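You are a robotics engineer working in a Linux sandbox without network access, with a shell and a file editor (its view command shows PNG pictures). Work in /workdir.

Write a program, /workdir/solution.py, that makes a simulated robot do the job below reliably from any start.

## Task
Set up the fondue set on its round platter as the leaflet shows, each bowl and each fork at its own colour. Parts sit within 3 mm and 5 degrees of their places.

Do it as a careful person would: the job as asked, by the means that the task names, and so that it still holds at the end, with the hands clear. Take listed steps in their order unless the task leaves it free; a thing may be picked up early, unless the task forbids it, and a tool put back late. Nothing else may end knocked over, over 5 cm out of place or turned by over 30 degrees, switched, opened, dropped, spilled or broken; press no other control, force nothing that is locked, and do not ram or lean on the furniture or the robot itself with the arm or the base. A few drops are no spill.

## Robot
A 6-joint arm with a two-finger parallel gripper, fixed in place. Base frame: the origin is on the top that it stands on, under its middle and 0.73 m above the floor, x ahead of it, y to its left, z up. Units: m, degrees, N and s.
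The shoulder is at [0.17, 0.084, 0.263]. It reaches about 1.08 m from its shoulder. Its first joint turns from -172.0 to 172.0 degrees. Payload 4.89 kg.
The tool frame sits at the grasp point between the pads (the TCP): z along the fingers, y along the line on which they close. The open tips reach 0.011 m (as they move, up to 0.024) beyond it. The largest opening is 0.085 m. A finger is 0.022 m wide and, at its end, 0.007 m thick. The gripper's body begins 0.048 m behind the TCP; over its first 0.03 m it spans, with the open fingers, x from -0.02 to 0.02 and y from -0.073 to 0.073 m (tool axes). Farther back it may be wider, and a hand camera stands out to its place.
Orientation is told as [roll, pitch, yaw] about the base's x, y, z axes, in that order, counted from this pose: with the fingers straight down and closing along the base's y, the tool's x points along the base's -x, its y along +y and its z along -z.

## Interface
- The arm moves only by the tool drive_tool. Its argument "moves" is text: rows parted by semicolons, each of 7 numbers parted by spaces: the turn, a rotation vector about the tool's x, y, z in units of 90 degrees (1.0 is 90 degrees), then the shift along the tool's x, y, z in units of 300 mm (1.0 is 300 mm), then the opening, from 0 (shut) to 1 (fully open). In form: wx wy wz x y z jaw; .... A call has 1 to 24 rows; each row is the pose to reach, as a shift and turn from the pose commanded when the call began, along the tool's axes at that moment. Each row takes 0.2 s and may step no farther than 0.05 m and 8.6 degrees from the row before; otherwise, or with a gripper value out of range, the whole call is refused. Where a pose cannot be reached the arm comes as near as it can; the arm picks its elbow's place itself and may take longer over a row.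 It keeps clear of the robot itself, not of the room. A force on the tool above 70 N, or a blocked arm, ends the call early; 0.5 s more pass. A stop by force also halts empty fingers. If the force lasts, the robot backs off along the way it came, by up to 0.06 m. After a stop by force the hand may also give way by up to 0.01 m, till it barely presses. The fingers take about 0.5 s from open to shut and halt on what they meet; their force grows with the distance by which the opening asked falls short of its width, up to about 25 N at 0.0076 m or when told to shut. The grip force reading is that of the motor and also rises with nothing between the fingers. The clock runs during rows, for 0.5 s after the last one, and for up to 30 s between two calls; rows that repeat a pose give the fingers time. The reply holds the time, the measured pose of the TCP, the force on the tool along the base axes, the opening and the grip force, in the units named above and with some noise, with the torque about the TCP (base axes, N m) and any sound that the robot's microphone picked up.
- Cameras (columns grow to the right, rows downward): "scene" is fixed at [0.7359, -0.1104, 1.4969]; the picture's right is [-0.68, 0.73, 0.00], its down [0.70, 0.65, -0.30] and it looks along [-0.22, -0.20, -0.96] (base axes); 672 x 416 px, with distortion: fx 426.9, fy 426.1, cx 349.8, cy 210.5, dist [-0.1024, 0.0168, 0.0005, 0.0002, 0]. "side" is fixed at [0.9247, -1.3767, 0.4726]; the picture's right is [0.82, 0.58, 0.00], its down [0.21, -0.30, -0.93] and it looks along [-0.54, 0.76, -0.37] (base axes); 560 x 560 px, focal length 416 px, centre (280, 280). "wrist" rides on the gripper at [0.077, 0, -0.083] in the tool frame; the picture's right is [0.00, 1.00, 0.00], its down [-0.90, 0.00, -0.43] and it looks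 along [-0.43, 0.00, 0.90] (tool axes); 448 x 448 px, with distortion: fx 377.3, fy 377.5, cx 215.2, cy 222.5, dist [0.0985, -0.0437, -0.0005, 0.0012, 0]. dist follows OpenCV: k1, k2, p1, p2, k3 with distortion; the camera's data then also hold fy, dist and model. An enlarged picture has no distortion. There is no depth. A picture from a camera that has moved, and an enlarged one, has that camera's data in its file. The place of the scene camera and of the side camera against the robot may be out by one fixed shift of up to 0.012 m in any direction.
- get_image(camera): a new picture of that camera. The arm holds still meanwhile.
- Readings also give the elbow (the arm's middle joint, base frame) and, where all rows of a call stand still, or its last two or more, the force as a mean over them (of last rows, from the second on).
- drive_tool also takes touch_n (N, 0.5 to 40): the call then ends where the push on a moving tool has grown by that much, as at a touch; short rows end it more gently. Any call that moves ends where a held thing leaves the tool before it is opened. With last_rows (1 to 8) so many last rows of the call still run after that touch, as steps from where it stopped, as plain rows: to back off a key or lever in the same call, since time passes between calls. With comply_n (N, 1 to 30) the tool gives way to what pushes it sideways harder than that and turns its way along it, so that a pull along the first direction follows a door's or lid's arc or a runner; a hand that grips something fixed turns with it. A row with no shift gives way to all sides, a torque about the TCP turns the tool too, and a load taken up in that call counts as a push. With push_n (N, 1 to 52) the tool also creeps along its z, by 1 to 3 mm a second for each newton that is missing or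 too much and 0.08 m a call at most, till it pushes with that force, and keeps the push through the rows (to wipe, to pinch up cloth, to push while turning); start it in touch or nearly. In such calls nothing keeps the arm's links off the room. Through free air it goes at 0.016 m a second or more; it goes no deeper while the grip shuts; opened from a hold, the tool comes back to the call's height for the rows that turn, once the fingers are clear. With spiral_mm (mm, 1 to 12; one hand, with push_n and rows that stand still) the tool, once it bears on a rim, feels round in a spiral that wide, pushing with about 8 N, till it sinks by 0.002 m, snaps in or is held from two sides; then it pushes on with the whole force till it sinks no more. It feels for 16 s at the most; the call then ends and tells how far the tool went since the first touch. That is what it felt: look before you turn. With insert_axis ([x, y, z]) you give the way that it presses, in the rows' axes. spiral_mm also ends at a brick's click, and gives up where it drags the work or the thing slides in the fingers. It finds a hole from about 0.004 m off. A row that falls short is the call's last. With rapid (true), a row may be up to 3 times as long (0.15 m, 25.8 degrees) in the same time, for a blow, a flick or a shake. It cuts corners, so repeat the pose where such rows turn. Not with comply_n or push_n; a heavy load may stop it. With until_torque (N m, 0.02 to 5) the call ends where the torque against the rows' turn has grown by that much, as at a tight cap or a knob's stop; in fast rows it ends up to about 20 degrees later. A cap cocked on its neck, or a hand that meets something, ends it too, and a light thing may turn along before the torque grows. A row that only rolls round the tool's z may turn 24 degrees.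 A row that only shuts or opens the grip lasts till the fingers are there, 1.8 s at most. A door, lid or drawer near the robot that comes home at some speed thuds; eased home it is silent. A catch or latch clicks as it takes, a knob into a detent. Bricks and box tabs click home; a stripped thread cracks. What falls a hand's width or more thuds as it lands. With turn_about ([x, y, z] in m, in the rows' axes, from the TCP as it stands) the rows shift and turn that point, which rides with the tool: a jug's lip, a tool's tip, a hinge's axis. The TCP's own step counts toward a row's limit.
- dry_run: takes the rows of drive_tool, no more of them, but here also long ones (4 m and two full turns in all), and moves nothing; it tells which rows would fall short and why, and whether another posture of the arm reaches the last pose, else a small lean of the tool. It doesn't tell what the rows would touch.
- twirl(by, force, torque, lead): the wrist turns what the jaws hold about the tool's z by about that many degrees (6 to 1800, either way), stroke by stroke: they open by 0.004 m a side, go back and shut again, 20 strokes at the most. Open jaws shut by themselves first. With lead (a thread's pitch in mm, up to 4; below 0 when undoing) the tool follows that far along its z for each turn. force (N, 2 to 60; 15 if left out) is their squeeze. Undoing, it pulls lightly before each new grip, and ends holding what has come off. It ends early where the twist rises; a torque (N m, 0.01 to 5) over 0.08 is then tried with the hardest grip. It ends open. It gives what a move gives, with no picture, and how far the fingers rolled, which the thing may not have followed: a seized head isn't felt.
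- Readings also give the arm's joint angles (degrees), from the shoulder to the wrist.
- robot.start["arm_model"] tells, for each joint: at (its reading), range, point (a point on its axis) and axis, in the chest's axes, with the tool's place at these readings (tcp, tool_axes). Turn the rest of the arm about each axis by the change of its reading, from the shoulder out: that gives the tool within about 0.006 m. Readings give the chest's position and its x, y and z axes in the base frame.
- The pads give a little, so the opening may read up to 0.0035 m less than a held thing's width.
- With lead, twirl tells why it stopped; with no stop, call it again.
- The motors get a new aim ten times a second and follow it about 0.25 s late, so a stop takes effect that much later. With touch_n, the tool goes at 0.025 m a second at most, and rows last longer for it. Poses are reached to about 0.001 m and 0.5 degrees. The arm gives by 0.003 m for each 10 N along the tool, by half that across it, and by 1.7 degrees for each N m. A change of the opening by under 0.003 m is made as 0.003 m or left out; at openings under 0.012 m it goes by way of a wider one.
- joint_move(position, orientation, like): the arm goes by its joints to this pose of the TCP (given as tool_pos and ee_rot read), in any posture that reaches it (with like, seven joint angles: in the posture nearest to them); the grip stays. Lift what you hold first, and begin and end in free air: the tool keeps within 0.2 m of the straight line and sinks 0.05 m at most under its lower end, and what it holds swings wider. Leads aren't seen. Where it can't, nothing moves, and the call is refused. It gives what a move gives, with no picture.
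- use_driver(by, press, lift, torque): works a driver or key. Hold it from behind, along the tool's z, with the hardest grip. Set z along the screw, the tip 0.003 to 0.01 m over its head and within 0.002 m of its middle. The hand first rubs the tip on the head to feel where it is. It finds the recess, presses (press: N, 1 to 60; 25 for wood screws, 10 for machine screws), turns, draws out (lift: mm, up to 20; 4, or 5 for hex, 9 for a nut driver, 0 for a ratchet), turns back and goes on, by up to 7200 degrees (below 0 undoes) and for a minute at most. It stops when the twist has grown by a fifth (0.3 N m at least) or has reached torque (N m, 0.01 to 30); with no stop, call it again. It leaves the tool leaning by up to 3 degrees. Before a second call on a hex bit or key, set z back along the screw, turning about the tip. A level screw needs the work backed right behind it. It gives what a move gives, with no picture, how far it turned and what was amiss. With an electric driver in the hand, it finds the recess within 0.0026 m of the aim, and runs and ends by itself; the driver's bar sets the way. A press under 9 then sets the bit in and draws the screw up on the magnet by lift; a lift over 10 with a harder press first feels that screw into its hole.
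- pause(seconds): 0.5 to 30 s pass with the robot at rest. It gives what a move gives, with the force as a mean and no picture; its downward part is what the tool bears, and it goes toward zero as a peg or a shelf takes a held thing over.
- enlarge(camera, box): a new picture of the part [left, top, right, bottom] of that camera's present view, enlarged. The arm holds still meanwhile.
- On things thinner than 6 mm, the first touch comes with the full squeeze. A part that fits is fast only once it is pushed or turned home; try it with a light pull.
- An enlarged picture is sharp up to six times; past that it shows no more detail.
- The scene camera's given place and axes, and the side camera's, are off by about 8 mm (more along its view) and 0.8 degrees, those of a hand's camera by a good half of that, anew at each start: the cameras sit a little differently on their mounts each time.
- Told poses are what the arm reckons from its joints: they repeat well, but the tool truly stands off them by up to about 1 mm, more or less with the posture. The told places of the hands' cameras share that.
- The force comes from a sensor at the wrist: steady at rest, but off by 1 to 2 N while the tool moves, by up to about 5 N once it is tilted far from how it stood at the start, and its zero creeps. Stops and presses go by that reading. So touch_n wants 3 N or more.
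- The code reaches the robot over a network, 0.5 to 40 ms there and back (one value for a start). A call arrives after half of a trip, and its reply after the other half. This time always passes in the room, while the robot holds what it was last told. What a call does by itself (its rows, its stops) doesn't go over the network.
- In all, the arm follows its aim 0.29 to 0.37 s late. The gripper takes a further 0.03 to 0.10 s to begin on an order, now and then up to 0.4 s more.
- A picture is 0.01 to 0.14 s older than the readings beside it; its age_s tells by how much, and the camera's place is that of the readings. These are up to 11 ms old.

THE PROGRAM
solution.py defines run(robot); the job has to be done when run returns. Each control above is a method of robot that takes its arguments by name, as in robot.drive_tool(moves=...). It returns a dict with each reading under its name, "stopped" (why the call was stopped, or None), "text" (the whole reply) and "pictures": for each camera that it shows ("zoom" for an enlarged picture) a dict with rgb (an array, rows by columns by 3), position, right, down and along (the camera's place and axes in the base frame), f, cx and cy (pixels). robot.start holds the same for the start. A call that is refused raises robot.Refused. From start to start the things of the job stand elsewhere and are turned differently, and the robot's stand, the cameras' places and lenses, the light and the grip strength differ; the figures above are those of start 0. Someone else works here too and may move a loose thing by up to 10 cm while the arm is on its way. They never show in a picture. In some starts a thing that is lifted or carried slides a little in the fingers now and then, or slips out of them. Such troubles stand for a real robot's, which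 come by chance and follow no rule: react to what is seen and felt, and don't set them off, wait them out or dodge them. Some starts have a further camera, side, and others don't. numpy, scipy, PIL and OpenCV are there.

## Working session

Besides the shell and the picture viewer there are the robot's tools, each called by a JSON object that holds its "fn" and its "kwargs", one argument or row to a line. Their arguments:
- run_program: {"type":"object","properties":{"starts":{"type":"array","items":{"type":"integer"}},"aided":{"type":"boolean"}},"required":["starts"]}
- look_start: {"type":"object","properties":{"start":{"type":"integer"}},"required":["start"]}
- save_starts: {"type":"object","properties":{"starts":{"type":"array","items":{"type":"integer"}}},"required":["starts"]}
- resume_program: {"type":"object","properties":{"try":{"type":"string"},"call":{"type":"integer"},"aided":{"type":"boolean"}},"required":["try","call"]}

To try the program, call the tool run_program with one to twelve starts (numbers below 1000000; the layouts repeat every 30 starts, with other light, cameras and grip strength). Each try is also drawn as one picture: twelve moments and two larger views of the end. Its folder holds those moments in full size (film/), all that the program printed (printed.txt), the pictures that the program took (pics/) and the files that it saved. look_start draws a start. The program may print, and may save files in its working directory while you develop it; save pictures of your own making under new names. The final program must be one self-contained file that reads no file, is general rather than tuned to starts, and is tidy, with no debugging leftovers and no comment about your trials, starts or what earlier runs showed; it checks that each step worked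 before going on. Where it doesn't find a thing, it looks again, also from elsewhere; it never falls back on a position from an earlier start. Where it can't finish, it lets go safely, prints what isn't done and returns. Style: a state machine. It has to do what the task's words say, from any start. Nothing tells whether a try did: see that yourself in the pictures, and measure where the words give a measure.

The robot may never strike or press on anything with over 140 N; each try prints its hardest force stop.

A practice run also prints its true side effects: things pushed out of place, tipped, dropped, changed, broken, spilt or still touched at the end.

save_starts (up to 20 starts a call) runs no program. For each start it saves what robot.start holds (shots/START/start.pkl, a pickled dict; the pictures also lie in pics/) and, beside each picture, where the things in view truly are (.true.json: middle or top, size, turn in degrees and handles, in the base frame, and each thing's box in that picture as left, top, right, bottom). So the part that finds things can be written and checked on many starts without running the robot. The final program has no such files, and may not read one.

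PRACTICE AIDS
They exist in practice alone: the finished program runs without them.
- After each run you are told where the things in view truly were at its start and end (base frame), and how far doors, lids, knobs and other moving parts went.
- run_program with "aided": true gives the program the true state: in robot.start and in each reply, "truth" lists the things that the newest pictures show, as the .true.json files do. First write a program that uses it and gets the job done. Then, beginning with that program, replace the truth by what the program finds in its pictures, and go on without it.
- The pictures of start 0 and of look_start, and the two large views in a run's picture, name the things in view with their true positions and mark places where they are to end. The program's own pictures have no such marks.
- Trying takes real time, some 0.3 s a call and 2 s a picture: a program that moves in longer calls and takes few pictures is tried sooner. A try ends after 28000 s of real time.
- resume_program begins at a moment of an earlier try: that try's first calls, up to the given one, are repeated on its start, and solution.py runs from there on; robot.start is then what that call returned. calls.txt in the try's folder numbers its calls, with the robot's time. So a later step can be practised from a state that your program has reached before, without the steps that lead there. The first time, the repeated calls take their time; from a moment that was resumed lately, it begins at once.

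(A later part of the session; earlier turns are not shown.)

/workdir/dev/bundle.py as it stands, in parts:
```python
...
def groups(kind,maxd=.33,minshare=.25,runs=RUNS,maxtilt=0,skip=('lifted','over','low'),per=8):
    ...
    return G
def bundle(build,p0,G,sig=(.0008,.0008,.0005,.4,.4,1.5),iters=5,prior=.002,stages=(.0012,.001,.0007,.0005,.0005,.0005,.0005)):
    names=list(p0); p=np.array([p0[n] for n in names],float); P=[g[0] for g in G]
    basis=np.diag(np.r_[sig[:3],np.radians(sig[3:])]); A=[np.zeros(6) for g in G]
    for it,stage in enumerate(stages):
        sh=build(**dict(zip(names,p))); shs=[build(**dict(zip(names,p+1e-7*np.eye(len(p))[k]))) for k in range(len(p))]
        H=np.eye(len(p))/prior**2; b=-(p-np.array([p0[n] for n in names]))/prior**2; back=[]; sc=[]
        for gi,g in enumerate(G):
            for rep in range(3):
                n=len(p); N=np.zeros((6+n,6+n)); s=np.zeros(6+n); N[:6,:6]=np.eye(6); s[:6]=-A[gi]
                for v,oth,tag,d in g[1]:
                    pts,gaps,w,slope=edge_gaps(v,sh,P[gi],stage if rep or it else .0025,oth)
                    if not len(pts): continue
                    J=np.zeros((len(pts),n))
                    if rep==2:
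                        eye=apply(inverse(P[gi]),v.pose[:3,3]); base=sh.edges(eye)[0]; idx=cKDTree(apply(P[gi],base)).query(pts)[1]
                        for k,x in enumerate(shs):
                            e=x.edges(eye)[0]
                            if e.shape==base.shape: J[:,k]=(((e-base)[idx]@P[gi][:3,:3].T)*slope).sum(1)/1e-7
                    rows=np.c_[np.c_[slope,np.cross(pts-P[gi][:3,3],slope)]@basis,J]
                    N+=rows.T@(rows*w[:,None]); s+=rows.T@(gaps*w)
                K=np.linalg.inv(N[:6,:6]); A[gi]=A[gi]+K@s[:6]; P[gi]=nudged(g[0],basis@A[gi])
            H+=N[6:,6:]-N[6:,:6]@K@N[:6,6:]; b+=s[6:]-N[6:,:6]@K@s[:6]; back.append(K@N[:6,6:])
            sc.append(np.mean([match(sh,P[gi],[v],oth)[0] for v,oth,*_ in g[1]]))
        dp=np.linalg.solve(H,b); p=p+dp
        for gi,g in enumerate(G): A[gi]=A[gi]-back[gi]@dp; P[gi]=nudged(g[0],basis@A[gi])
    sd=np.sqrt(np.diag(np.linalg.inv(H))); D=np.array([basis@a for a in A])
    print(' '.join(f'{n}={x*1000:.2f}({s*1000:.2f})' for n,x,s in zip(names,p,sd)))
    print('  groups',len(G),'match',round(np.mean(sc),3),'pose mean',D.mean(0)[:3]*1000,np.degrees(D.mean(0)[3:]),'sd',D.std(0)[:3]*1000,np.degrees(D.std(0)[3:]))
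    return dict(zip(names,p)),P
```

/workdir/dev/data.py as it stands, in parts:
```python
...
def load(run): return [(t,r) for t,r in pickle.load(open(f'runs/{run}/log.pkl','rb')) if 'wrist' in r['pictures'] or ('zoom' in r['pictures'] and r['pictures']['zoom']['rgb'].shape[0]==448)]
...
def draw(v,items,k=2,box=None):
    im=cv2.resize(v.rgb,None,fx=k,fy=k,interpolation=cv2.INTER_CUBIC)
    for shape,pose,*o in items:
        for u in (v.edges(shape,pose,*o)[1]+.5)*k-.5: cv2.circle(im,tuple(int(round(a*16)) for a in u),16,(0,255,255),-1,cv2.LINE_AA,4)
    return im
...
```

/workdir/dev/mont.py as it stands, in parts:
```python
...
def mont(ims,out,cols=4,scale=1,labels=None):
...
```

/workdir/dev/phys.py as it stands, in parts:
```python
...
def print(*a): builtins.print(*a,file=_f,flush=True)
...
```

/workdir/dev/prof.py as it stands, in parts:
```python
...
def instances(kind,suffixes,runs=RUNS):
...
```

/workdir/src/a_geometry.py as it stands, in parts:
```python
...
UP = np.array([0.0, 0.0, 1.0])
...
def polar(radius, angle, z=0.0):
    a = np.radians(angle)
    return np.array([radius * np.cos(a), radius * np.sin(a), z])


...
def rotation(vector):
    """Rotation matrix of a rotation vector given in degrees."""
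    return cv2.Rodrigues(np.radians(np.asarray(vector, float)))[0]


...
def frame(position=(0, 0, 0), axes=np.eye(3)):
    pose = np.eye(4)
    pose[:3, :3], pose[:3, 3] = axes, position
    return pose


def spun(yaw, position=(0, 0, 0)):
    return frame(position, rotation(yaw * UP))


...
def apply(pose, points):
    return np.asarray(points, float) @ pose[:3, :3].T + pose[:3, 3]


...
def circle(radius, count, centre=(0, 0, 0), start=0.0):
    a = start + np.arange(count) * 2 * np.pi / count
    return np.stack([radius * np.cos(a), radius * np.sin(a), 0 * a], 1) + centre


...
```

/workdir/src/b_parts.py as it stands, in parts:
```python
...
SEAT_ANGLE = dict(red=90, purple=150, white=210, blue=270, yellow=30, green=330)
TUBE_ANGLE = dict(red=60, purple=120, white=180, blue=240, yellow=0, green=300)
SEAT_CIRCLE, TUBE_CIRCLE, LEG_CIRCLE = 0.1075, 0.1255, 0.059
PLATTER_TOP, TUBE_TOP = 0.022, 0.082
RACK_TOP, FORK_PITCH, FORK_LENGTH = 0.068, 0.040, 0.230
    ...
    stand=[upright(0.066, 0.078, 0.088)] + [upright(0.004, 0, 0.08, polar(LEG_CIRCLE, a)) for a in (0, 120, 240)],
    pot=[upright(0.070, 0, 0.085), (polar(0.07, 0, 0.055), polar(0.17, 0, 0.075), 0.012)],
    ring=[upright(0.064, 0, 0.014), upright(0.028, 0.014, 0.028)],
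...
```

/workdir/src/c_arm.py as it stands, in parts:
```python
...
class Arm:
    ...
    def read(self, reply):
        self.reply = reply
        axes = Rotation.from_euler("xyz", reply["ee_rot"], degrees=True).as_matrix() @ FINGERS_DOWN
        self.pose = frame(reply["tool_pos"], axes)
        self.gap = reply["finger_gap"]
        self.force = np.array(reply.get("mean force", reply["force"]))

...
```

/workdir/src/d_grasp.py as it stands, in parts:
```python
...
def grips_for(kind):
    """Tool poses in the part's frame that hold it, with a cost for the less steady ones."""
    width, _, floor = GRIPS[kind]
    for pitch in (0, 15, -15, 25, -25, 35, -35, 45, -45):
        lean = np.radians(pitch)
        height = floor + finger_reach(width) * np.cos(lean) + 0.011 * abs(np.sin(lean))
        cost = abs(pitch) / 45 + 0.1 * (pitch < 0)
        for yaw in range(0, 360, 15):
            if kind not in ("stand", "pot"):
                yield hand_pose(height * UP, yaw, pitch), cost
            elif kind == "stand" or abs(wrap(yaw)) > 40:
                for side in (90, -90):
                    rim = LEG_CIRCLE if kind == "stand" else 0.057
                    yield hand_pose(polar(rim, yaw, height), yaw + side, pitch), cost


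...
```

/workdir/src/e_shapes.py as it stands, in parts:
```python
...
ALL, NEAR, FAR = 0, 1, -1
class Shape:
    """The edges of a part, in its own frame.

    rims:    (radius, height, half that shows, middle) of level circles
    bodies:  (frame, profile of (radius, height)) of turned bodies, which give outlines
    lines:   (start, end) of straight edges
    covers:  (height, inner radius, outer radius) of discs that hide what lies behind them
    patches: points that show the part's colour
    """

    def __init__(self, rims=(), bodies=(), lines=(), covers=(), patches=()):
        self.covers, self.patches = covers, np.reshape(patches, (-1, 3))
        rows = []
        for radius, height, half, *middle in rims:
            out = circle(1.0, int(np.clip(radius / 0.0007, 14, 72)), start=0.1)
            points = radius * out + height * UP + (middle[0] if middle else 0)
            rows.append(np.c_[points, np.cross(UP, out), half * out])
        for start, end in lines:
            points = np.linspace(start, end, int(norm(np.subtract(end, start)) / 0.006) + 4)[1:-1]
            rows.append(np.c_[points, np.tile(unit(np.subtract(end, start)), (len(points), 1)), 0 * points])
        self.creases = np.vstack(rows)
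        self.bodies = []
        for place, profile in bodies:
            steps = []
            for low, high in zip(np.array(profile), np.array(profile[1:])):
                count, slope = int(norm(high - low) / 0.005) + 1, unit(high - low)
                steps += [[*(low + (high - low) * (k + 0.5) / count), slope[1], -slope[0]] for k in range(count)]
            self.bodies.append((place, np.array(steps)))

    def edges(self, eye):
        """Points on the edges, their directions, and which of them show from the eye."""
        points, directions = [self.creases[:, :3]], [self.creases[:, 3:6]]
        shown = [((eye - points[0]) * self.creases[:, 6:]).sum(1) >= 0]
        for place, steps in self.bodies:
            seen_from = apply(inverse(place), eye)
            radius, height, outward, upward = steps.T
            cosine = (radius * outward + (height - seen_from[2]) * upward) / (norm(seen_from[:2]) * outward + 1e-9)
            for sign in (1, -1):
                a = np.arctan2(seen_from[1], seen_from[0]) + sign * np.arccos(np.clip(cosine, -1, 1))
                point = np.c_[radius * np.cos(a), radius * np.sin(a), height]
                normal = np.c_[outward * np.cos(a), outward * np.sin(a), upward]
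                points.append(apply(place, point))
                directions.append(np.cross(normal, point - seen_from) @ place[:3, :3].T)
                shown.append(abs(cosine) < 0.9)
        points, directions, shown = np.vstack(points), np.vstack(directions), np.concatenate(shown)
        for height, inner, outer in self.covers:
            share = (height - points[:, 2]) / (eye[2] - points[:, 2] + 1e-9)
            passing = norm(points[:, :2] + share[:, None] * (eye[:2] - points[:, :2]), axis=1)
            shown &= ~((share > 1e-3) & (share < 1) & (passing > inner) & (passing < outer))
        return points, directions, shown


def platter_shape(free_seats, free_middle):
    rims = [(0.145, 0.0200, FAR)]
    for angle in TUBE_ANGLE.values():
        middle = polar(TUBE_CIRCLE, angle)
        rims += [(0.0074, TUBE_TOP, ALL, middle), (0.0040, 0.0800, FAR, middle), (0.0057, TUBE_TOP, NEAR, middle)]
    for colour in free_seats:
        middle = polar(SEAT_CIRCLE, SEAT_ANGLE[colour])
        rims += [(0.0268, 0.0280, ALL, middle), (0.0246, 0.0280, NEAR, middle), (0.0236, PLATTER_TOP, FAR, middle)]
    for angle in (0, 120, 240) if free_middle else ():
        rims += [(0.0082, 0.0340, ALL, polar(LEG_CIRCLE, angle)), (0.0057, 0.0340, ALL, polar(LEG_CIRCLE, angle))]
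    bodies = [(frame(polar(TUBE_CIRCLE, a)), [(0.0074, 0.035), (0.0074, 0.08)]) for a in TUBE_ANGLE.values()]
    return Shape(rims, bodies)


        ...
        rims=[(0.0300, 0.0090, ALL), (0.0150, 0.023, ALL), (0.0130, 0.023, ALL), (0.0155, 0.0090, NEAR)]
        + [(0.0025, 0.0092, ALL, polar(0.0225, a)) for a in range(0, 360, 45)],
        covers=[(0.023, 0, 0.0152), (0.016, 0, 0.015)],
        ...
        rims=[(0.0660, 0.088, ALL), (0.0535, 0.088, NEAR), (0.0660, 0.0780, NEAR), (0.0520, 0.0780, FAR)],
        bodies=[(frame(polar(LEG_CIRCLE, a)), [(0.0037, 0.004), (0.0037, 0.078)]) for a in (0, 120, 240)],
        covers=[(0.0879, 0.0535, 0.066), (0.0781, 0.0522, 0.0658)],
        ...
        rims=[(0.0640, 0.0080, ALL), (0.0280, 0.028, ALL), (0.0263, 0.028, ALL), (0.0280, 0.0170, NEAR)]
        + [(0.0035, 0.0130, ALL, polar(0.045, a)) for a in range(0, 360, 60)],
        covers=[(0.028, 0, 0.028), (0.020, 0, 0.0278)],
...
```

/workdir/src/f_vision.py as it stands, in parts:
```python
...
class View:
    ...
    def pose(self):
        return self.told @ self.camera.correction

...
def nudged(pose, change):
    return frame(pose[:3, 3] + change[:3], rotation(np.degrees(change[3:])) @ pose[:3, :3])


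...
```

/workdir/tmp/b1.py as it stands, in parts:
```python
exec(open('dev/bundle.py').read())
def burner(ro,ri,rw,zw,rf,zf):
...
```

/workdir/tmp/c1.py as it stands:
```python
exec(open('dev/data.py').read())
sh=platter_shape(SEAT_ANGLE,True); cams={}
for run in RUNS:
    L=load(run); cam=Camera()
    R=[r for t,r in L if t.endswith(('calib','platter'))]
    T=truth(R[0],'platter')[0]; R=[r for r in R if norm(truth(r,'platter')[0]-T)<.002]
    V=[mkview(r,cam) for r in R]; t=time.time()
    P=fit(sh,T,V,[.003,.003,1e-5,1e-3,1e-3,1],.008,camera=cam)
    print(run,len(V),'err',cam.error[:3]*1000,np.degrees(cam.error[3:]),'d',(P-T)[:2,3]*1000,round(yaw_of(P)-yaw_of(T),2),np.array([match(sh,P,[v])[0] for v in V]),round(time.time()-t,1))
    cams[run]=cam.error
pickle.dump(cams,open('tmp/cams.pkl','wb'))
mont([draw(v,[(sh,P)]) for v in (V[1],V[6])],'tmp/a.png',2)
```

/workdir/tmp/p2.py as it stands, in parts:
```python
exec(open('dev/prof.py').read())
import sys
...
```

View /workdir/tmp/a.png

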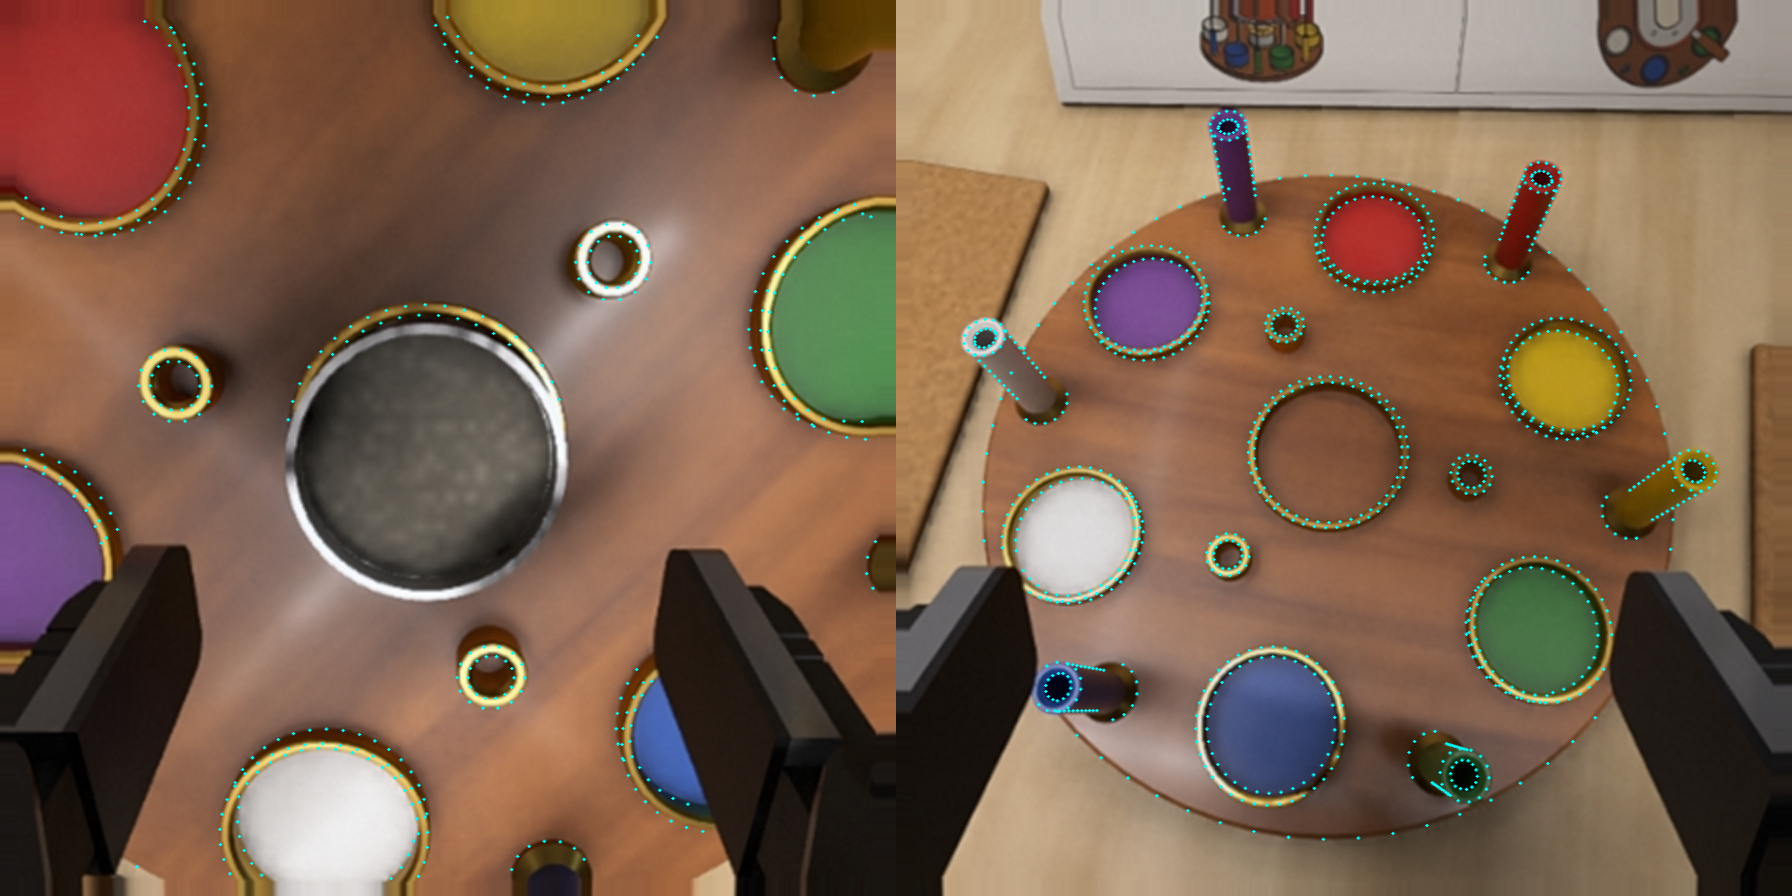

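```bash
cd /workdir; python3 tmp/c1.py >/dev/null; python3 - <<'E'
s=open('dev/bundle.py').read()
s=s.replace("def bundle(build,p0,G,","def bundle(build,p0,G,cam=False,")
s=s.replace("A=[np.zeros(6) for g in G]","mount=np.r_[[.006]*3,np.radians([.6]*3)]*cam; A=[np.r_[np.zeros(6),g[1][0][0].camera.error/(mount+1e-12)*cam] for g in G]\n    def upd(gi):\n        P[gi]=nudged(G[gi][0],basis@A[gi][:6])\n        if cam: G[gi][1][0][0].camera.error=mount*A[gi][6:]")
s=s.replace("N=np.zeros((6+n,6+n)); s=np.zeros(6+n); N[:6,:6]=np.eye(6); s[:6]=-A[gi]","N=np.zeros((12+n,12+n)); s=np.zeros(12+n); N[:12,:12]=np.eye(12); s[:12]=-A[gi]")
s=s.replace("@basis,J]","@basis,-np.c_[slope@v.pose[:3,:3],np.cross(pts-v.pose[:3,3],slope)@v.pose[:3,:3]]*mount,J]")
s=s.replace("K=np.linalg.inv(N[:6,:6]); A[gi]=A[gi]+K@s[:6]; P[gi]=nudged(g[0],basis@A[gi])","K=np.linalg.inv(N[:12,:12]); A[gi]=A[gi]+K@s[:12]; upd(gi)")
s=s.replace("H+=N[6:,6:]-N[6:,:6]@K@N[:6,6:]; b+=s[6:]-N[6:,:6]@K@s[:6]; back.append(K@N[:6,6:])","H+=N[12:,12:]-N[12:,:12]@K@N[:12,12:]; b+=s[12:]-N[12:,:12]@K@s[:12]; back.append(K@N[:12,12:])")
s=s.replace("A[gi]=A[gi]-back[gi]@dp; P[gi]=nudged(g[0],basis@A[gi])","A[gi]=A[gi]-back[gi]@dp; upd(gi)")
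s=s.replace("basis@a for a","basis@a[:6] for a")
open('dev/bundle.py','w').write(s)
E
cat > tmp/b2.py <<'E'
exec(open('dev/bundle.py').read())
def platter(R,Z,ct,rt,zt,rti,zti,cs,rso,zso,rsi,rsb,zsb,cl,rlo,rli,zl,rmo,zmo,rmi,rco,zco,rtb):
    rims=[(R,Z,ALL),(rmo,zmo,ALL),(rmi,zmo,ALL)]
    for a in TUBE_ANGLE.values():
        m=polar(ct,a); rims+=[(rt,zt,ALL,m),(rti,zti,ALL,m),(rco,zco,NEAR,m)]
    for a in SEAT_ANGLE.values():
        m=polar(cs,a); rims+=[(rso,zso,ALL,m),(rsi,zso,NEAR,m),(rsb,zsb,FAR,m)]
    for a in (0,120,240): rims+=[(rlo,zl,ALL,polar(cl,a)),(rli,zl,ALL,polar(cl,a))]
    return Shape(rims,[(frame(polar(ct,a)),[(rtb,.035),(rtb,.08)]) for a in TUBE_ANGLE.values()])
p=dict(R=.145,Z=.020,ct=.1255,rt=.0073,zt=.082,rti=.004,zti=.081,cs=.1075,rso=.0267,zso=.027,rsi=.0246,rsb=.0238,zsb=.023,cl=.059,rlo=.0082,rli=.0057,zl=.034,rmo=.0327,zmo=.028,rmi=.0305,rco=.0105,zco=.0225,rtb=.007)
G=groups('platter',.5,.15,per=60)
for g in G: g[1]=[e for e in g[1] if e[2].endswith(('calib','platter')) or (e[2].endswith('done') and ('burner' in e[2] or 'top' in e[2] or 'bowl' in e[2]))]
G=[g for g in G if len(g[1])>7]
p,P=bundle(platter,p,G,True,sig=(.001,.001,.0005,.05,.05,1),stages=(.001,.0007,.0005,.0005,.0005,.0005,.0005,.0005))
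c=pickle.load(open('tmp/cams.pkl','rb')); sh=platter(**p)
for g,Q in zip(G,P):
    cam=g[1][0][0].camera; full=cam.error.copy(); V=[e[0] for e in g[1] if e[2].endswith(('calib','platter'))]
    Q2=fit(sh,g[0],V,[.003,.003,1e-5,1e-3,1e-3,1],.0025,camera=cam)
    print(g[3],len(g[1]),full[:3]*1000,np.degrees(full[3:]),'far-only',(cam.error-full)[:3]*1000,np.degrees(cam.error-full)[3:],(Q-g[0])[:3,3]*1000); cam.error=full; c[g[3]]=full
pickle.dump(c,open('tmp/cams.pkl','wb'))
E
time python3 tmp/b2.py
```

```text
R=145.51(0.07) Z=18.86(0.22) ct=125.92(0.05) rt=7.22(0.03) zt=80.87(0.20) rti=3.89(0.02) zti=80.25(0.20) cs=107.84(0.04) rso=26.18(0.02) zso=25.67(0.20) rsi=24.51(0.03) rsb=24.00(0.04) zsb=23.05(0.22) cl=58.97(0.04) rlo=8.26(0.03) rli=5.65(0.03) zl=32.93(0.21) rmo=32.88(0.03) zmo=29.22(0.22) rmi=30.56(0.03) rco=10.54(0.05) zco=21.45(0.25) rtb=7.03(0.02)
  groups 7 match 0.863 pose mean [-0.1  -0.39 -0.05] [-0.02  0.02  0.32] sd [0.54 0.72 0.27] [0.01 0.02 0.32]
014_start16 12 [-2.64  2.87 -6.81] [-0.02 -0.03 -0.28] far-only [0.05 0.1  0.03] [ 0.02 -0.01  0.  ] [0.39 0.41 0.04]
016_start31 9 [ 1.64 -6.    4.77] [-0.26 -0.16 -0.03] far-only [-0.01  0.08  0.13] [ 0.01  0.   -0.02] [ 0.87 -0.34  0.11]
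016_start32 10 [-1.88  1.24 -1.71] [ 0.11 -0.08 -0.18] far-only [ 0.22 -0.19 -0.39] [-0.04 -0.02  0.03] [-0.17 -1.44 -0.44]
016_start35 8 [ -3.17  -3.   -11.41] [ 0.48  0.12 -0.31] far-only [-0.06  0.05  0.13] [ 0.01  0.01 -0.05] [-0.57  0.3   0.13]
016_start38 10 [ 4.1   3.58 12.46] [-0.36  0.14 -0.76] far-only [0.16 0.16 0.18] [ 0.03 -0.03  0.05] [-0.38 -1.5   0.17]
016_start39 10 [1.36 0.44 8.28] [-0.2   0.3  -0.44] far-only [ 0.12 -0.15 -0.51] [-0.04 -0.01  0.07] [-0.02 -0.21 -0.5 ]
016_start44 10 [-0.01  3.49  8.73] [-0.13  0.07 -0.62] far-only [-0.06 -0.02  0.17] [ 0.    0.01 -0.02] [-0.82  0.04  0.17]
real	0m29.150s
user	0m50.677s
sys	0m0.718s
```

```bash
cd /workdir; python3 - <<'E'
s=open('src/e_shapes.py').read()
s=s.replace("""        for radius, height, half, *middle in rims:
            out = circle(1.0, int(np.clip(radius / 0.0007, 14, 72)), start=0.1)
            points = radius * out + height * UP + (middle[0] if middle else 0)
            rows.append(np.c_[points, np.cross(UP, out), half * out])
""","""        for radius, height, half, *place in rims:
            place = place[0] if place else frame()
            out = circle(1.0, int(np.clip(radius / 0.0007, 14, 72)), start=0.1)
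            rows.append(np.c_[apply(place, radius * out + height * UP), np.cross(UP, out) @ place[:3, :3].T,
                              half * out @ place[:3, :3].T])
""").replace("(radius, height, half that shows, middle) of level circles","(radius, height, half that shows, frame if not the part's own) of circles")
s=s.replace("middle = polar(TUBE_CIRCLE, angle)","middle = frame(polar(TUBE_CIRCLE, angle))").replace("middle = polar(SEAT_CIRCLE, SEAT_ANGLE[colour])","middle = frame(polar(SEAT_CIRCLE, SEAT_ANGLE[colour]))")
s=s.replace("ALL, polar(LEG_CIRCLE, angle))","ALL, frame(polar(LEG_CIRCLE, angle)))").replace("ALL, polar(0.0225, a))","ALL, frame(polar(0.0225, a)))").replace("ALL, polar(0.045, a))","ALL, frame(polar(0.045, a)))")
open('src/e_shapes.py','w').write(s)
E
grep -h "height off" runs/016_start{32,38,44}/trace.txt | awk '{print $3}' | tr '\n' ' '; echo
cat > tmp/b3.py <<'E'
exec(open('dev/bundle.py').read())
def ring(ro,zo,rc,ri,rb,zb,rh,ch,zh,sl,rib,zib):
    return Shape(rims=[(ro,zo,ALL),(rc,.028,ALL),(ri,.028,ALL),(rb,zb,NEAR),(rib,zib,FAR)]+[(rh,0,ALL,spun(a)@frame([ch,0,zh],rotation([0,sl*1000,0]))) for a in range(0,360,60)],covers=[(.028,.0266,.028),(.020,.0268,.0278)])
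G=groups('ring',.45,.2,maxtilt=1); p,P=bundle(ring,dict(ro=.064,zo=.008,rc=.028,ri=.0265,rb=.028,zb=.017,rh=.0035,ch=.045,zh=.013,sl=.014,rib=.0265,zib=.015),G,sig=(.0008,.0008,.0005,.6,.6,1.5))
ims=[draw(e[0],[(ring(**p),Q,e[1])],1.3) for g,Q in list(zip(G,P))[-3:] for e in g[1][:1]]
def pot(ro,ri,rb,zb,hz,hs,r1,r2,r3,r4,he):
    H=frame([.066,0,hz],rotation([0,90-hs*1000,0]))
    return Shape(rims=[(ro,.085,ALL),(ri,.085,ALL),(rb,zb,NEAR),(r4,he,ALL,H)],bodies=[(H,[(r1,.003),(r1,.018)]),(H,[(r2,.022),(r3,.058),(r4,.095)])],covers=[(.0849,0,.0595),(.062,0,.064)])
G=groups('pot',.45,.2,maxtilt=1); p,P=bundle(pot,dict(ro=.0605,ri=.058,rb=.069,zb=.042,hz=.058,hs=.010,r1=.006,r2=.009,r3=.011,r4=.0105,he=.103),G,sig=(.001,.001,.0005,.6,.6,1.5),prior=.004,stages=(.0025,.0017,.0012,.001,.0007,.0005,.0005,.0005))
ims+=[draw(e[0],[(pot(**p),Q,e[1])],1.3) for g,Q in list(zip(G,P))[-2:] for e in g[1][:2]][:3]
mont(ims,'tmp/a.png',3)
E
time python3 tmp/b3.py
```

```text
-0.0 0.7 -0.8 5.2 5.3 5.6 -0.8 0.5 -0.5 4.2 -0.3 0.1 0.2 0.7 1.0 61.1 0.5 -0.0 5.9 0.5 3.8 1.1 3.2 4.5 21.0 -1.1 60.6 60.5 60.8 1.4 0.6 -0.1 0.1 -0.2 3.8 0.5 1.1 0.2 0.4 0.2 5.0 0.1 -0.1 -0.1 -0.2 -0.3 
ro=64.14(0.03) zo=8.01(0.07) rc=27.27(0.04) ri=27.23(0.04) rb=28.88(0.09) zb=16.51(0.18) rh=3.37(0.03) ch=43.00(0.04) zh=12.36(0.07) sl=15.43(1.13) rib=27.70(0.16) zib=14.73(0.22)
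  groups 17 match 0.844 pose mean [-0.08 -0.31 -0.06] [-0.06  0.06  0.05] sd [0.51 0.8  0.26] [0.2  0.13 0.23]
ro=60.90(0.06) ri=60.84(0.06) rb=71.08(0.14) zb=33.64(0.89) hz=56.70(0.40) hs=-0.45(0.32) r1=3.42(0.12) r2=9.97(0.13) r3=11.36(0.09) r4=11.01(0.10) he=102.09(0.14)
  groups 14 match 0.727 pose mean [ 0.32  0.21 -0.02] [0.05 0.29 0.15] sd [0.65 0.95 0.25] [0.55 0.27 0.47]
real	0m15.602s
user	0m15.662s
sys	0m0.637s
```

View /workdir/tmp/a.png

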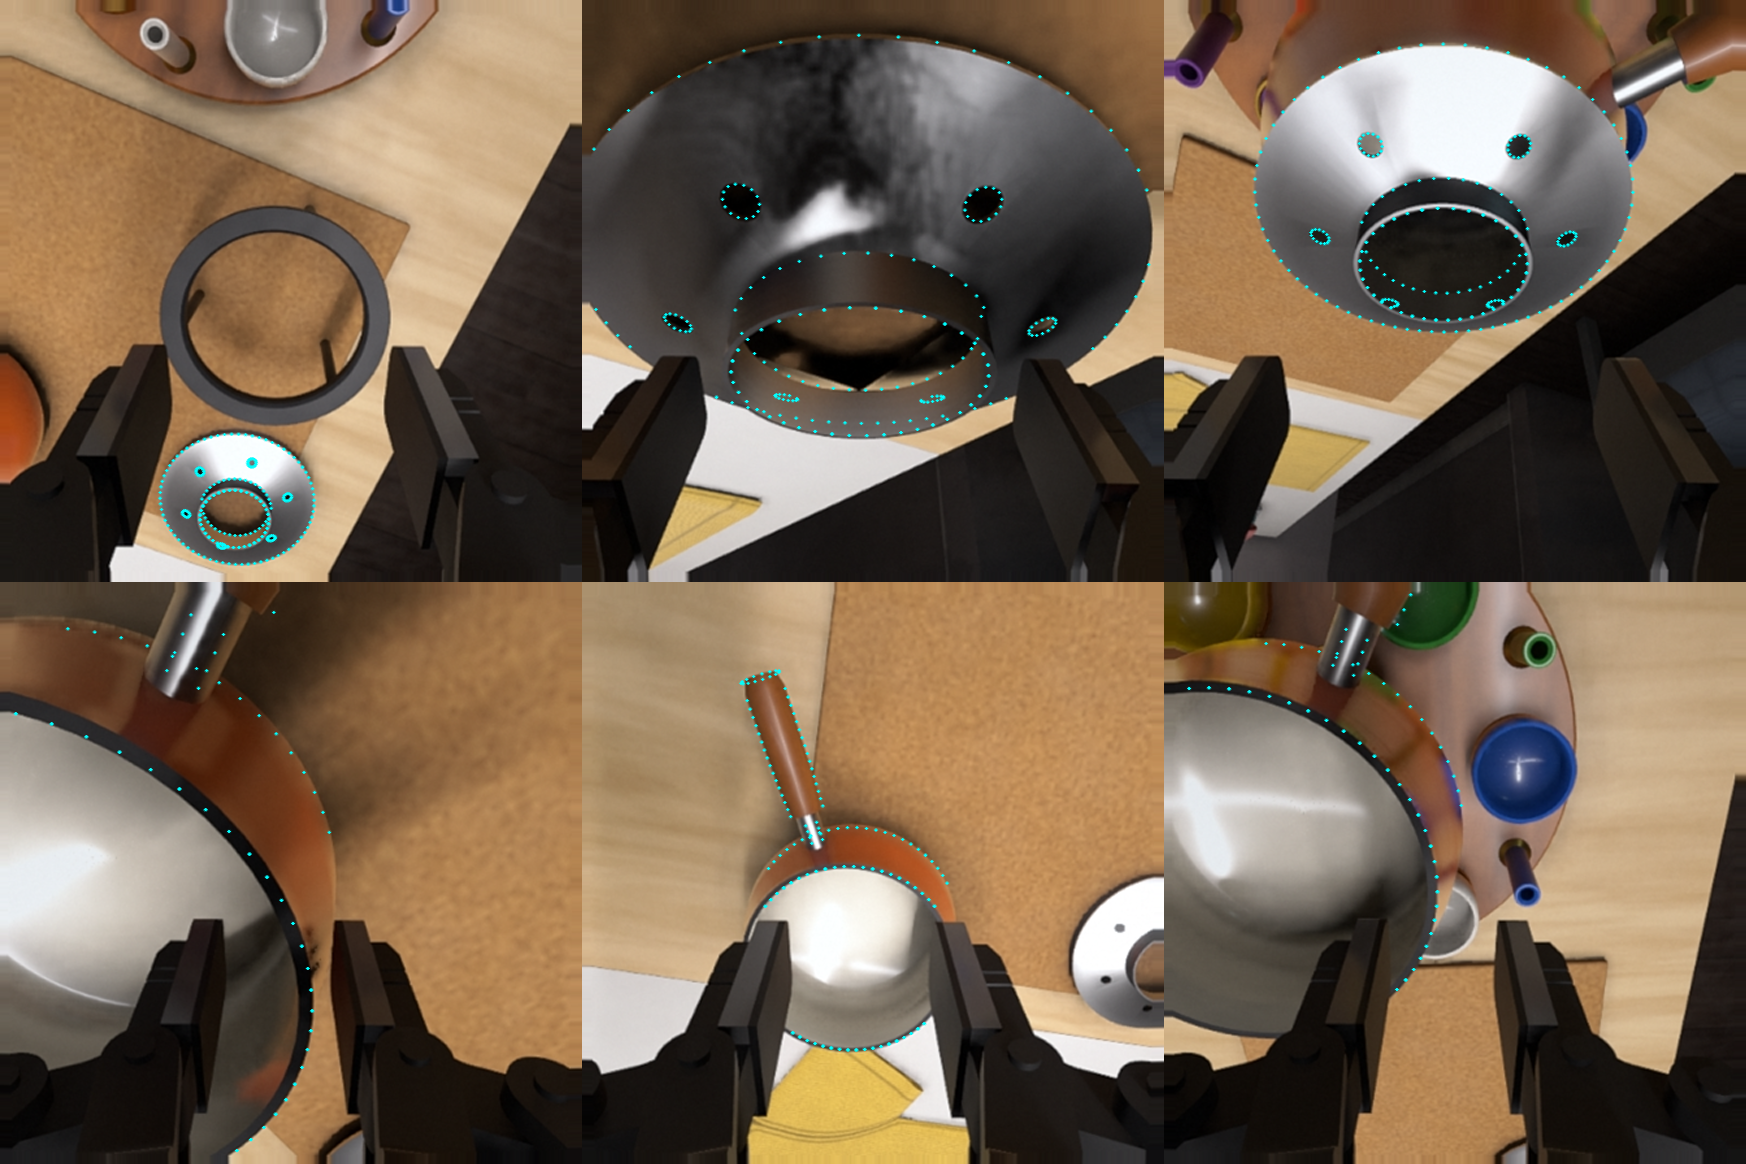

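```bash
cd /workdir; python3 - <<'E'
s=open('src/e_shapes.py').read()
s=s.replace("""    lines:   (start, end) of straight edges
""","""    bulges:  (radius, height, roundness, steepest slope) of rounded bands, which give outlines too
    lines:   (start, end) of straight edges
""")
s=s.replace("def __init__(self, rims=(), bodies=(), lines=(), covers=(), patches=()):\n        self.covers, self.patches = covers,","def __init__(self, rims=(), bodies=(), bulges=(), lines=(), covers=(), patches=()):\n        self.bulges, self.covers, self.patches = bulges, covers,")
s=s.replace("""        points, directions, shown = np.vstack(points)""","""        for radius, height, roundness, steepest in self.bulges:
            out = circle(1.0, 48)
            ahead, above = out @ eye - radius + roundness, eye[2] - height
            slope = np.arctan2(above, ahead) - np.arccos(np.minimum(roundness / np.hypot(above, ahead), 1))
            normal = np.cos(slope)[:, None] * out + np.sin(slope)[:, None] * UP
            points.append((radius - roundness) * out + height * UP + roundness * normal)
            directions.append(np.cross(normal, points[-1] - eye))
            shown.append(abs(slope) < np.radians(steepest))
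        points, directions, shown = np.vstack(points)""")
open('src/e_shapes.py','w').write(s)
E
cat > tmp/b3.py <<'E'
exec(open('dev/bundle.py').read())
def ring(ro,zo,rc,ri,rb,zb,rh,ch,zh,rib,zib):
    return Shape(rims=[(ro,zo,ALL),(rc,.028,FAR),(ri,.028,NEAR),(rb,zb,NEAR),(rib,zib,FAR)]+[(rh,0,ALL,spun(a)@frame([ch,0,zh],rotation([0,14,0]))) for a in range(0,360,60)],covers=[(.028,.0272,.028),(.024,.0272,.028),(.020,.0272,.028),(.017,.0275,.028)])
G=groups('ring',.45,.2,maxtilt=1); p,P=bundle(ring,dict(ro=.064,zo=.008,rc=.0283,ri=.027,rb=.0285,zb=.0165,rh=.0034,ch=.043,zh=.0124,rib=.0275,zib=.015),G,sig=(.0008,.0008,.0005,.6,.6,1.5),stages=(.0005,)*5)
ims=[]
def pot(ro,ri,rb,zb,rho,hz,r1,r2,r3,r4,he):
    H=frame([.066,0,hz],rotation([0,90,0]))
    return Shape(rims=[(ro,.085,ALL),(ri,.085,ALL),(r4,he,ALL,H)],bulges=[(rb,zb,rho*10,45)],bodies=[(H,[(r1,.006),(r1,.018)]),(H,[(r2,.024),(r3,.058),(r4,.098)])],covers=[(.0849,0,.061)])
G=groups('pot',.45,.2,maxtilt=1); p,P=bundle(pot,dict(ro=.0622,ri=.0595,rb=.070,zb=.044,rho=.007,hz=.057,r1=.0062,r2=.0095,r3=.0114,r4=.011,he=.102),G,sig=(.001,.001,.0005,.6,.6,1.5),prior=.004,stages=(.001,.0007,.0005,.0005,.0005,.0005,.0005))
ims+=[draw(e[0],[(pot(**p),Q,e[1])],1.3) for g,Q in list(zip(G,P))[-2:] for e in g[1][:2]][:3]
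def bowl(ro,zo,ri,zi,rb,zb,rho,r4):
    return Shape(rims=[(ro,zo,ALL),(ri,zi,ALL)],bodies=[(frame(),[(r4,.018),(r4,.034)])],bulges=[(rb,zb,rho,50)],covers=[(.034,0,.0284),(.020,0,.0284)])
G=groups('bowl',per=5); p,P=bundle(bowl,dict(ro=.0285,zo=.0353,ri=.026,zi=.035,rb=.029,zb=.016,rho=.02,r4=.0288),G)
def fork(rt,zt,rc,zc,rs,r1,r2,r3):
    return Shape(rims=[(rt,zt,ALL),(rc,zc,NEAR)],bodies=[(frame(),[(rs,.065),(rs,.135)]),(frame(),[(r1,.147),(r2,.18),(r3,.226)])],covers=[(.2284,0,.005),(.18,0,.0055),(.146,0,.004)])
G=groups('fork',.3,.2,maxtilt=1); p,P=bundle(fork,dict(rt=.0055,zt=.2295,rc=.006,zc=.205,rs=.0017,r1=.0044,r2=.006,r3=.006),G,sig=(.001,.001,.0005,1,1,.01))
I=instances('fork',('hover','at','lifted','low','done'),['016_start44'])
for v,T,run,tag in I[1:7]:
    Q=fit(fork(**p),T,[v],[.002,.002,.0005,2,2,.01],.0025); ims.append(draw(v,[(fork(**p),Q)],1.3)); cv2.putText(ims[-1],tag,(5,20),0,.6,(255,255,0))
mont(ims,'tmp/a.png',3)
E
time python3 tmp/b3.py
```

```text
ro=64.14(0.03) zo=7.99(0.10) rc=27.36(0.07) ri=27.22(0.07) rb=28.88(0.09) zb=16.52(0.20) rh=3.36(0.03) ch=43.00(0.04) zh=12.30(0.10) rib=27.74(0.13) zib=14.67(0.20)
  groups 17 match 0.829 pose mean [-0.09 -0.32 -0.05] [-0.08  0.05  0.03] sd [0.51 0.8  0.27] [0.17 0.12 0.24]
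ro=62.35(0.05) ri=59.55(0.05) rb=69.96(0.10) zb=44.93(0.50) rho=7.26(0.23) hz=56.25(0.37) r1=6.89(0.11) r2=10.16(0.12) r3=11.48(0.08) r4=10.89(0.10) he=102.22(0.14)
  groups 14 match 0.697 pose mean [-0.17  0.29 -0.03] [-0.16  0.05 -0.05] sd [0.96 0.82 0.3 ] [0.28 0.26 0.31]
ro=28.64(0.02) zo=35.42(0.09) ri=26.01(0.02) zi=35.08(0.08) rb=29.10(0.04) zb=17.09(0.30) rho=20.21(1.11) r4=28.87(0.04)
  groups 80 match 0.766 pose mean [-0.13 -0.25  0.  ] [ 0.04 -0.02 -0.  ] sd [0.53 0.77 0.2 ] [0.09 0.07 0.  ]
rt=6.12(0.03) zt=228.36(0.14) rc=6.05(0.07) zc=205.76(0.24) rs=1.57(0.04) r1=5.04(0.06) r2=5.93(0.04) r3=6.03(0.04)
  groups 76 match 0.647 pose mean [-0.11 -0.03 -0.  ] [ 0.13  0.19 -0.  ] sd [0.81 0.45 0.07] [0.26 0.55 0.  ]Traceback (most recent call last):
  File "/workdir/tmp/b3.py", line 17, in <module>
    I=instances('fork',('hover','at','lifted','low','done'),['016_start44'])
      ^^^^^^^^^
NameError: name 'instances' is not defined. Did you mean: 'isinstance'?

real	0m48.285s
user	0m48.171s
sys	0m1.508s
```

View /workdir/tmp/a.png

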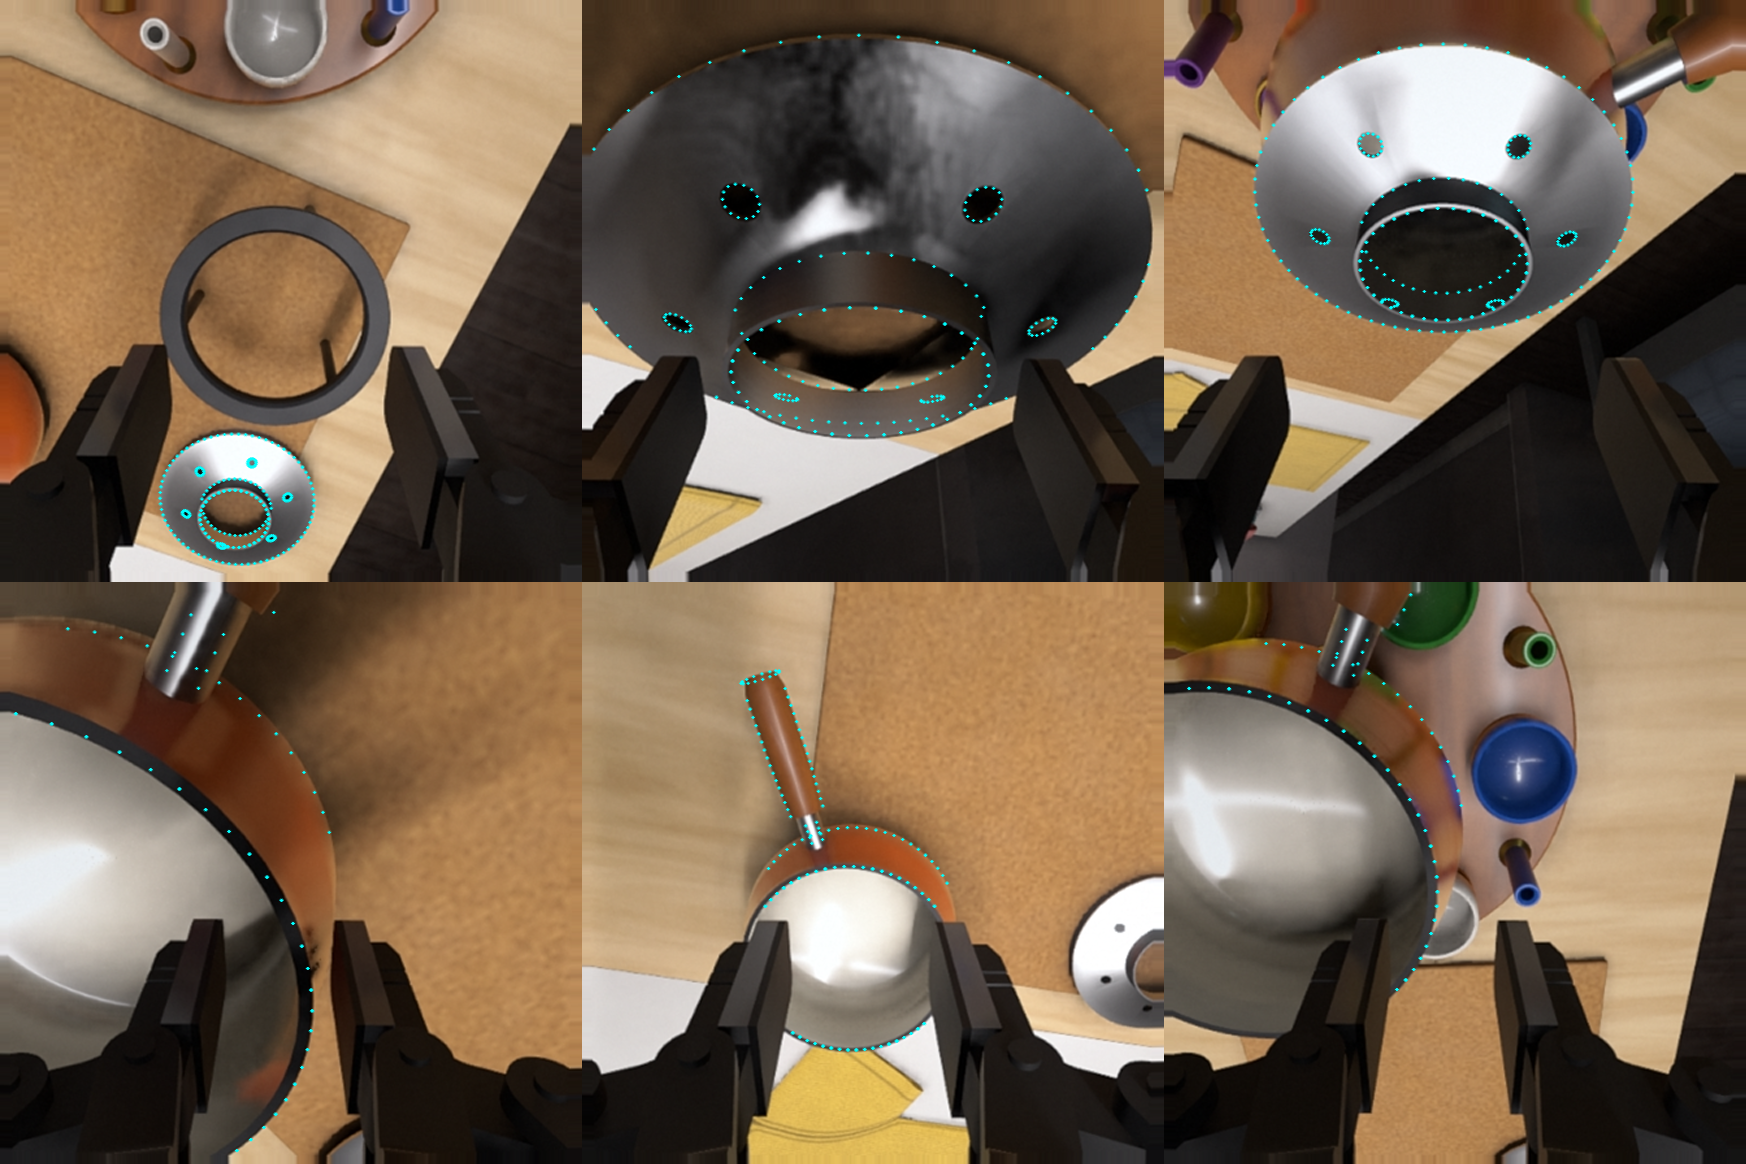

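```bash
cd /workdir; python3 - <<'E'
s=open('src/e_shapes.py').read()
i=s.index("def platter_shape")
s=s[:i]+'''def platter_shape(free_seats=(), free_middle=False):
    rims, bodies = [(0.1452, 0.0195, ALL)], []
    for angle in TUBE_ANGLE.values():
        tube = frame(polar(TUBE_CIRCLE, angle))
        rims += [(0.0072, 0.0815, ALL, tube), (0.0039, 0.0810, ALL, tube), (0.0105, PLATTER_TOP, NEAR, tube)]
        bodies.append((tube, [(0.007, 0.035), (0.007, 0.080)]))
    for colour in free_seats:
        seat = frame(polar(SEAT_CIRCLE, SEAT_ANGLE[colour]))
        rims += [(0.0261, 0.0263, ALL, seat), (0.0245, 0.0263, NEAR, seat), (0.0239, 0.0235, FAR, seat)]
    if free_middle:
        rims += [(0.0328, 0.0297, ALL), (0.0305, 0.0297, ALL)]
        rims += [(r, 0.0335, ALL, frame(polar(LEG_CIRCLE, a))) for r in (0.0082, 0.0056) for a in LEG_ANGLES]
    return Shape(rims, bodies)


POT_HANDLE = frame([0.066, 0, 0.0565], rotation([0, 90, 0]))
SHAPES = dict(
    burner=Shape(
        rims=[(0.0289, 0.030, ALL), (0.0269, 0.030, ALL), (0.0271, 0.022, FAR), (0.0286, 0.0004, NEAR)],
        bodies=[(frame(), [(0.0289, 0.002), (0.0289, 0.028)])],
        covers=[(0.030, 0.027, 0.029), (0.0218, 0, 0.0287), (0.012, 0, 0.0284)],
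        patches=circle(0.014, 8, 0.025 * UP)),
    top=Shape(
        rims=[(0.0300, 0.0083, ALL), (0.0150, 0.023, ALL), (0.0130, 0.023, ALL), (0.0156, 0.0106, NEAR)]
        + [(0.0024, 0.0100, ALL, frame(polar(0.0225, a))) for a in range(0, 360, 45)],
        covers=[(0.023, 0, 0.0152), (0.016, 0, 0.015)],
        patches=circle(0.022, 8, 0.009 * UP, np.pi / 8)),
    bowl=Shape(
        rims=[(0.0286, 0.0354, ALL), (0.0260, 0.0351, ALL)],
        bodies=[(frame(), [(0.0289, 0.018), (0.0289, 0.034)])],
        bulges=[(0.0291, 0.017, 0.020, 50)],
        covers=[(0.034, 0, 0.0284), (0.020, 0, 0.0284)],
        patches=circle(0.017, 8, 0.026 * UP)),
    stand=Shape(
        rims=[(0.0655, 0.088, ALL), (0.0537, 0.088, ALL), (0.0657, 0.0782, NEAR), (0.0520, 0.0785, FAR)],
        bodies=[(frame(polar(LEG_CIRCLE, a)), [(0.0036, 0.012), (0.0036, 0.078)]) for a in LEG_ANGLES],
        covers=[(0.0879, 0.0535, 0.0658), (0.0791, 0.0525, 0.0655)],
        patches=circle(0.060, 12, 0.088 * UP)),
    pot=Shape(
        rims=[(0.0623, 0.085, ALL), (0.0595, 0.085, ALL), (0.0109, 0.1022, ALL, POT_HANDLE)],
        bodies=[(POT_HANDLE, [(0.0069, 0.006), (0.0069, 0.018)]),
                (POT_HANDLE, [(0.0101, 0.024), (0.0115, 0.058), (0.0109, 0.098)])],
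        bulges=[(0.070, 0.045, 0.072, 45)],
        covers=[(0.0849, 0, 0.061)],
        patches=circle(0.030, 8, 0.080 * UP)),
    ring=Shape(
        rims=[(0.0641, 0.008, ALL), (0.0273, 0.028, ALL), (0.0289, 0.0165, NEAR), (0.0277, 0.0147, FAR)]
        + [(0.0034, 0, ALL, spun(a) @ frame([0.043, 0, 0.0123], rotation([0, 14, 0]))) for a in range(0, 360, 60)],
        covers=[(height, 0.0272, 0.0282) for height in (0.028, 0.025, 0.022, 0.019)],
        patches=circle(0.052, 12, 0.011 * UP, np.pi / 12)),
    fork=Shape(
        rims=[(0.0061, 0.2284, ALL), (0.0060, 0.2057, NEAR)],
        bodies=[(frame(), [(0.0016, 0.034), (0.0016, 0.135)]),
                (frame(), [(0.0050, 0.147), (0.0059, 0.180), (0.0060, 0.226)])],
        covers=[(0.2283, 0, 0.0056), (0.18, 0, 0.0055), (0.146, 0, 0.004)],
        patches=[z * UP for z in (0.213, 0.218, 0.223, 0.227)]),
    rack=Shape(
        lines=[([x, -0.125, RACK_TOP], [x, 0.125, RACK_TOP]) for x in (-0.018, 0.018)]
        + [([-0.018, y, RACK_TOP], [0.018, y, RACK_TOP]) for y in (-0.125, 0.125)]),
)
'''
open('src/e_shapes.py','w').write(s)
s=open('src/b_parts.py').read()
s=s.replace("SEAT_CIRCLE, TUBE_CIRCLE, LEG_CIRCLE = 0.1075, 0.1255, 0.059","LEG_ANGLES = (0, 120, 240)\nSEAT_CIRCLE, TUBE_CIRCLE, LEG_CIRCLE = 0.1077, 0.1257, 0.059").replace("for a in (0, 120, 240)","for a in LEG_ANGLES")
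s=s.replace("(polar(0.07, 0, 0.055), polar(0.17, 0, 0.075), 0.012)","(polar(0.07, 0, 0.0565), polar(0.16, 0, 0.0565), 0.012)")
open('src/b_parts.py','w').write(s)
s=open('src/d_grasp.py').read()
s=s.replace("else 0.057","else 0.061")
open('src/d_grasp.py','w').write(s)
E
cat > tmp/p3.py <<'E'
exec(open('dev/prof.py').read())
I=instances('fork',('hover','at','lifted','over','low','done'),['016_start44']); ims=[]
for v,T,run,tag in I[3:9]:
    Q=fit(SHAPES['fork'],T,[v],[.002,.002,.0005,2,2,.01],.0025); ims.append(draw(v,[(SHAPES['fork'],Q)],1.3)); cv2.putText(ims[-1],tag,(5,20),0,.6,(255,255,0))
mont(ims,'tmp/a.png',3)
E
python3 tmp/p3.py
```

```text
(no output)
```

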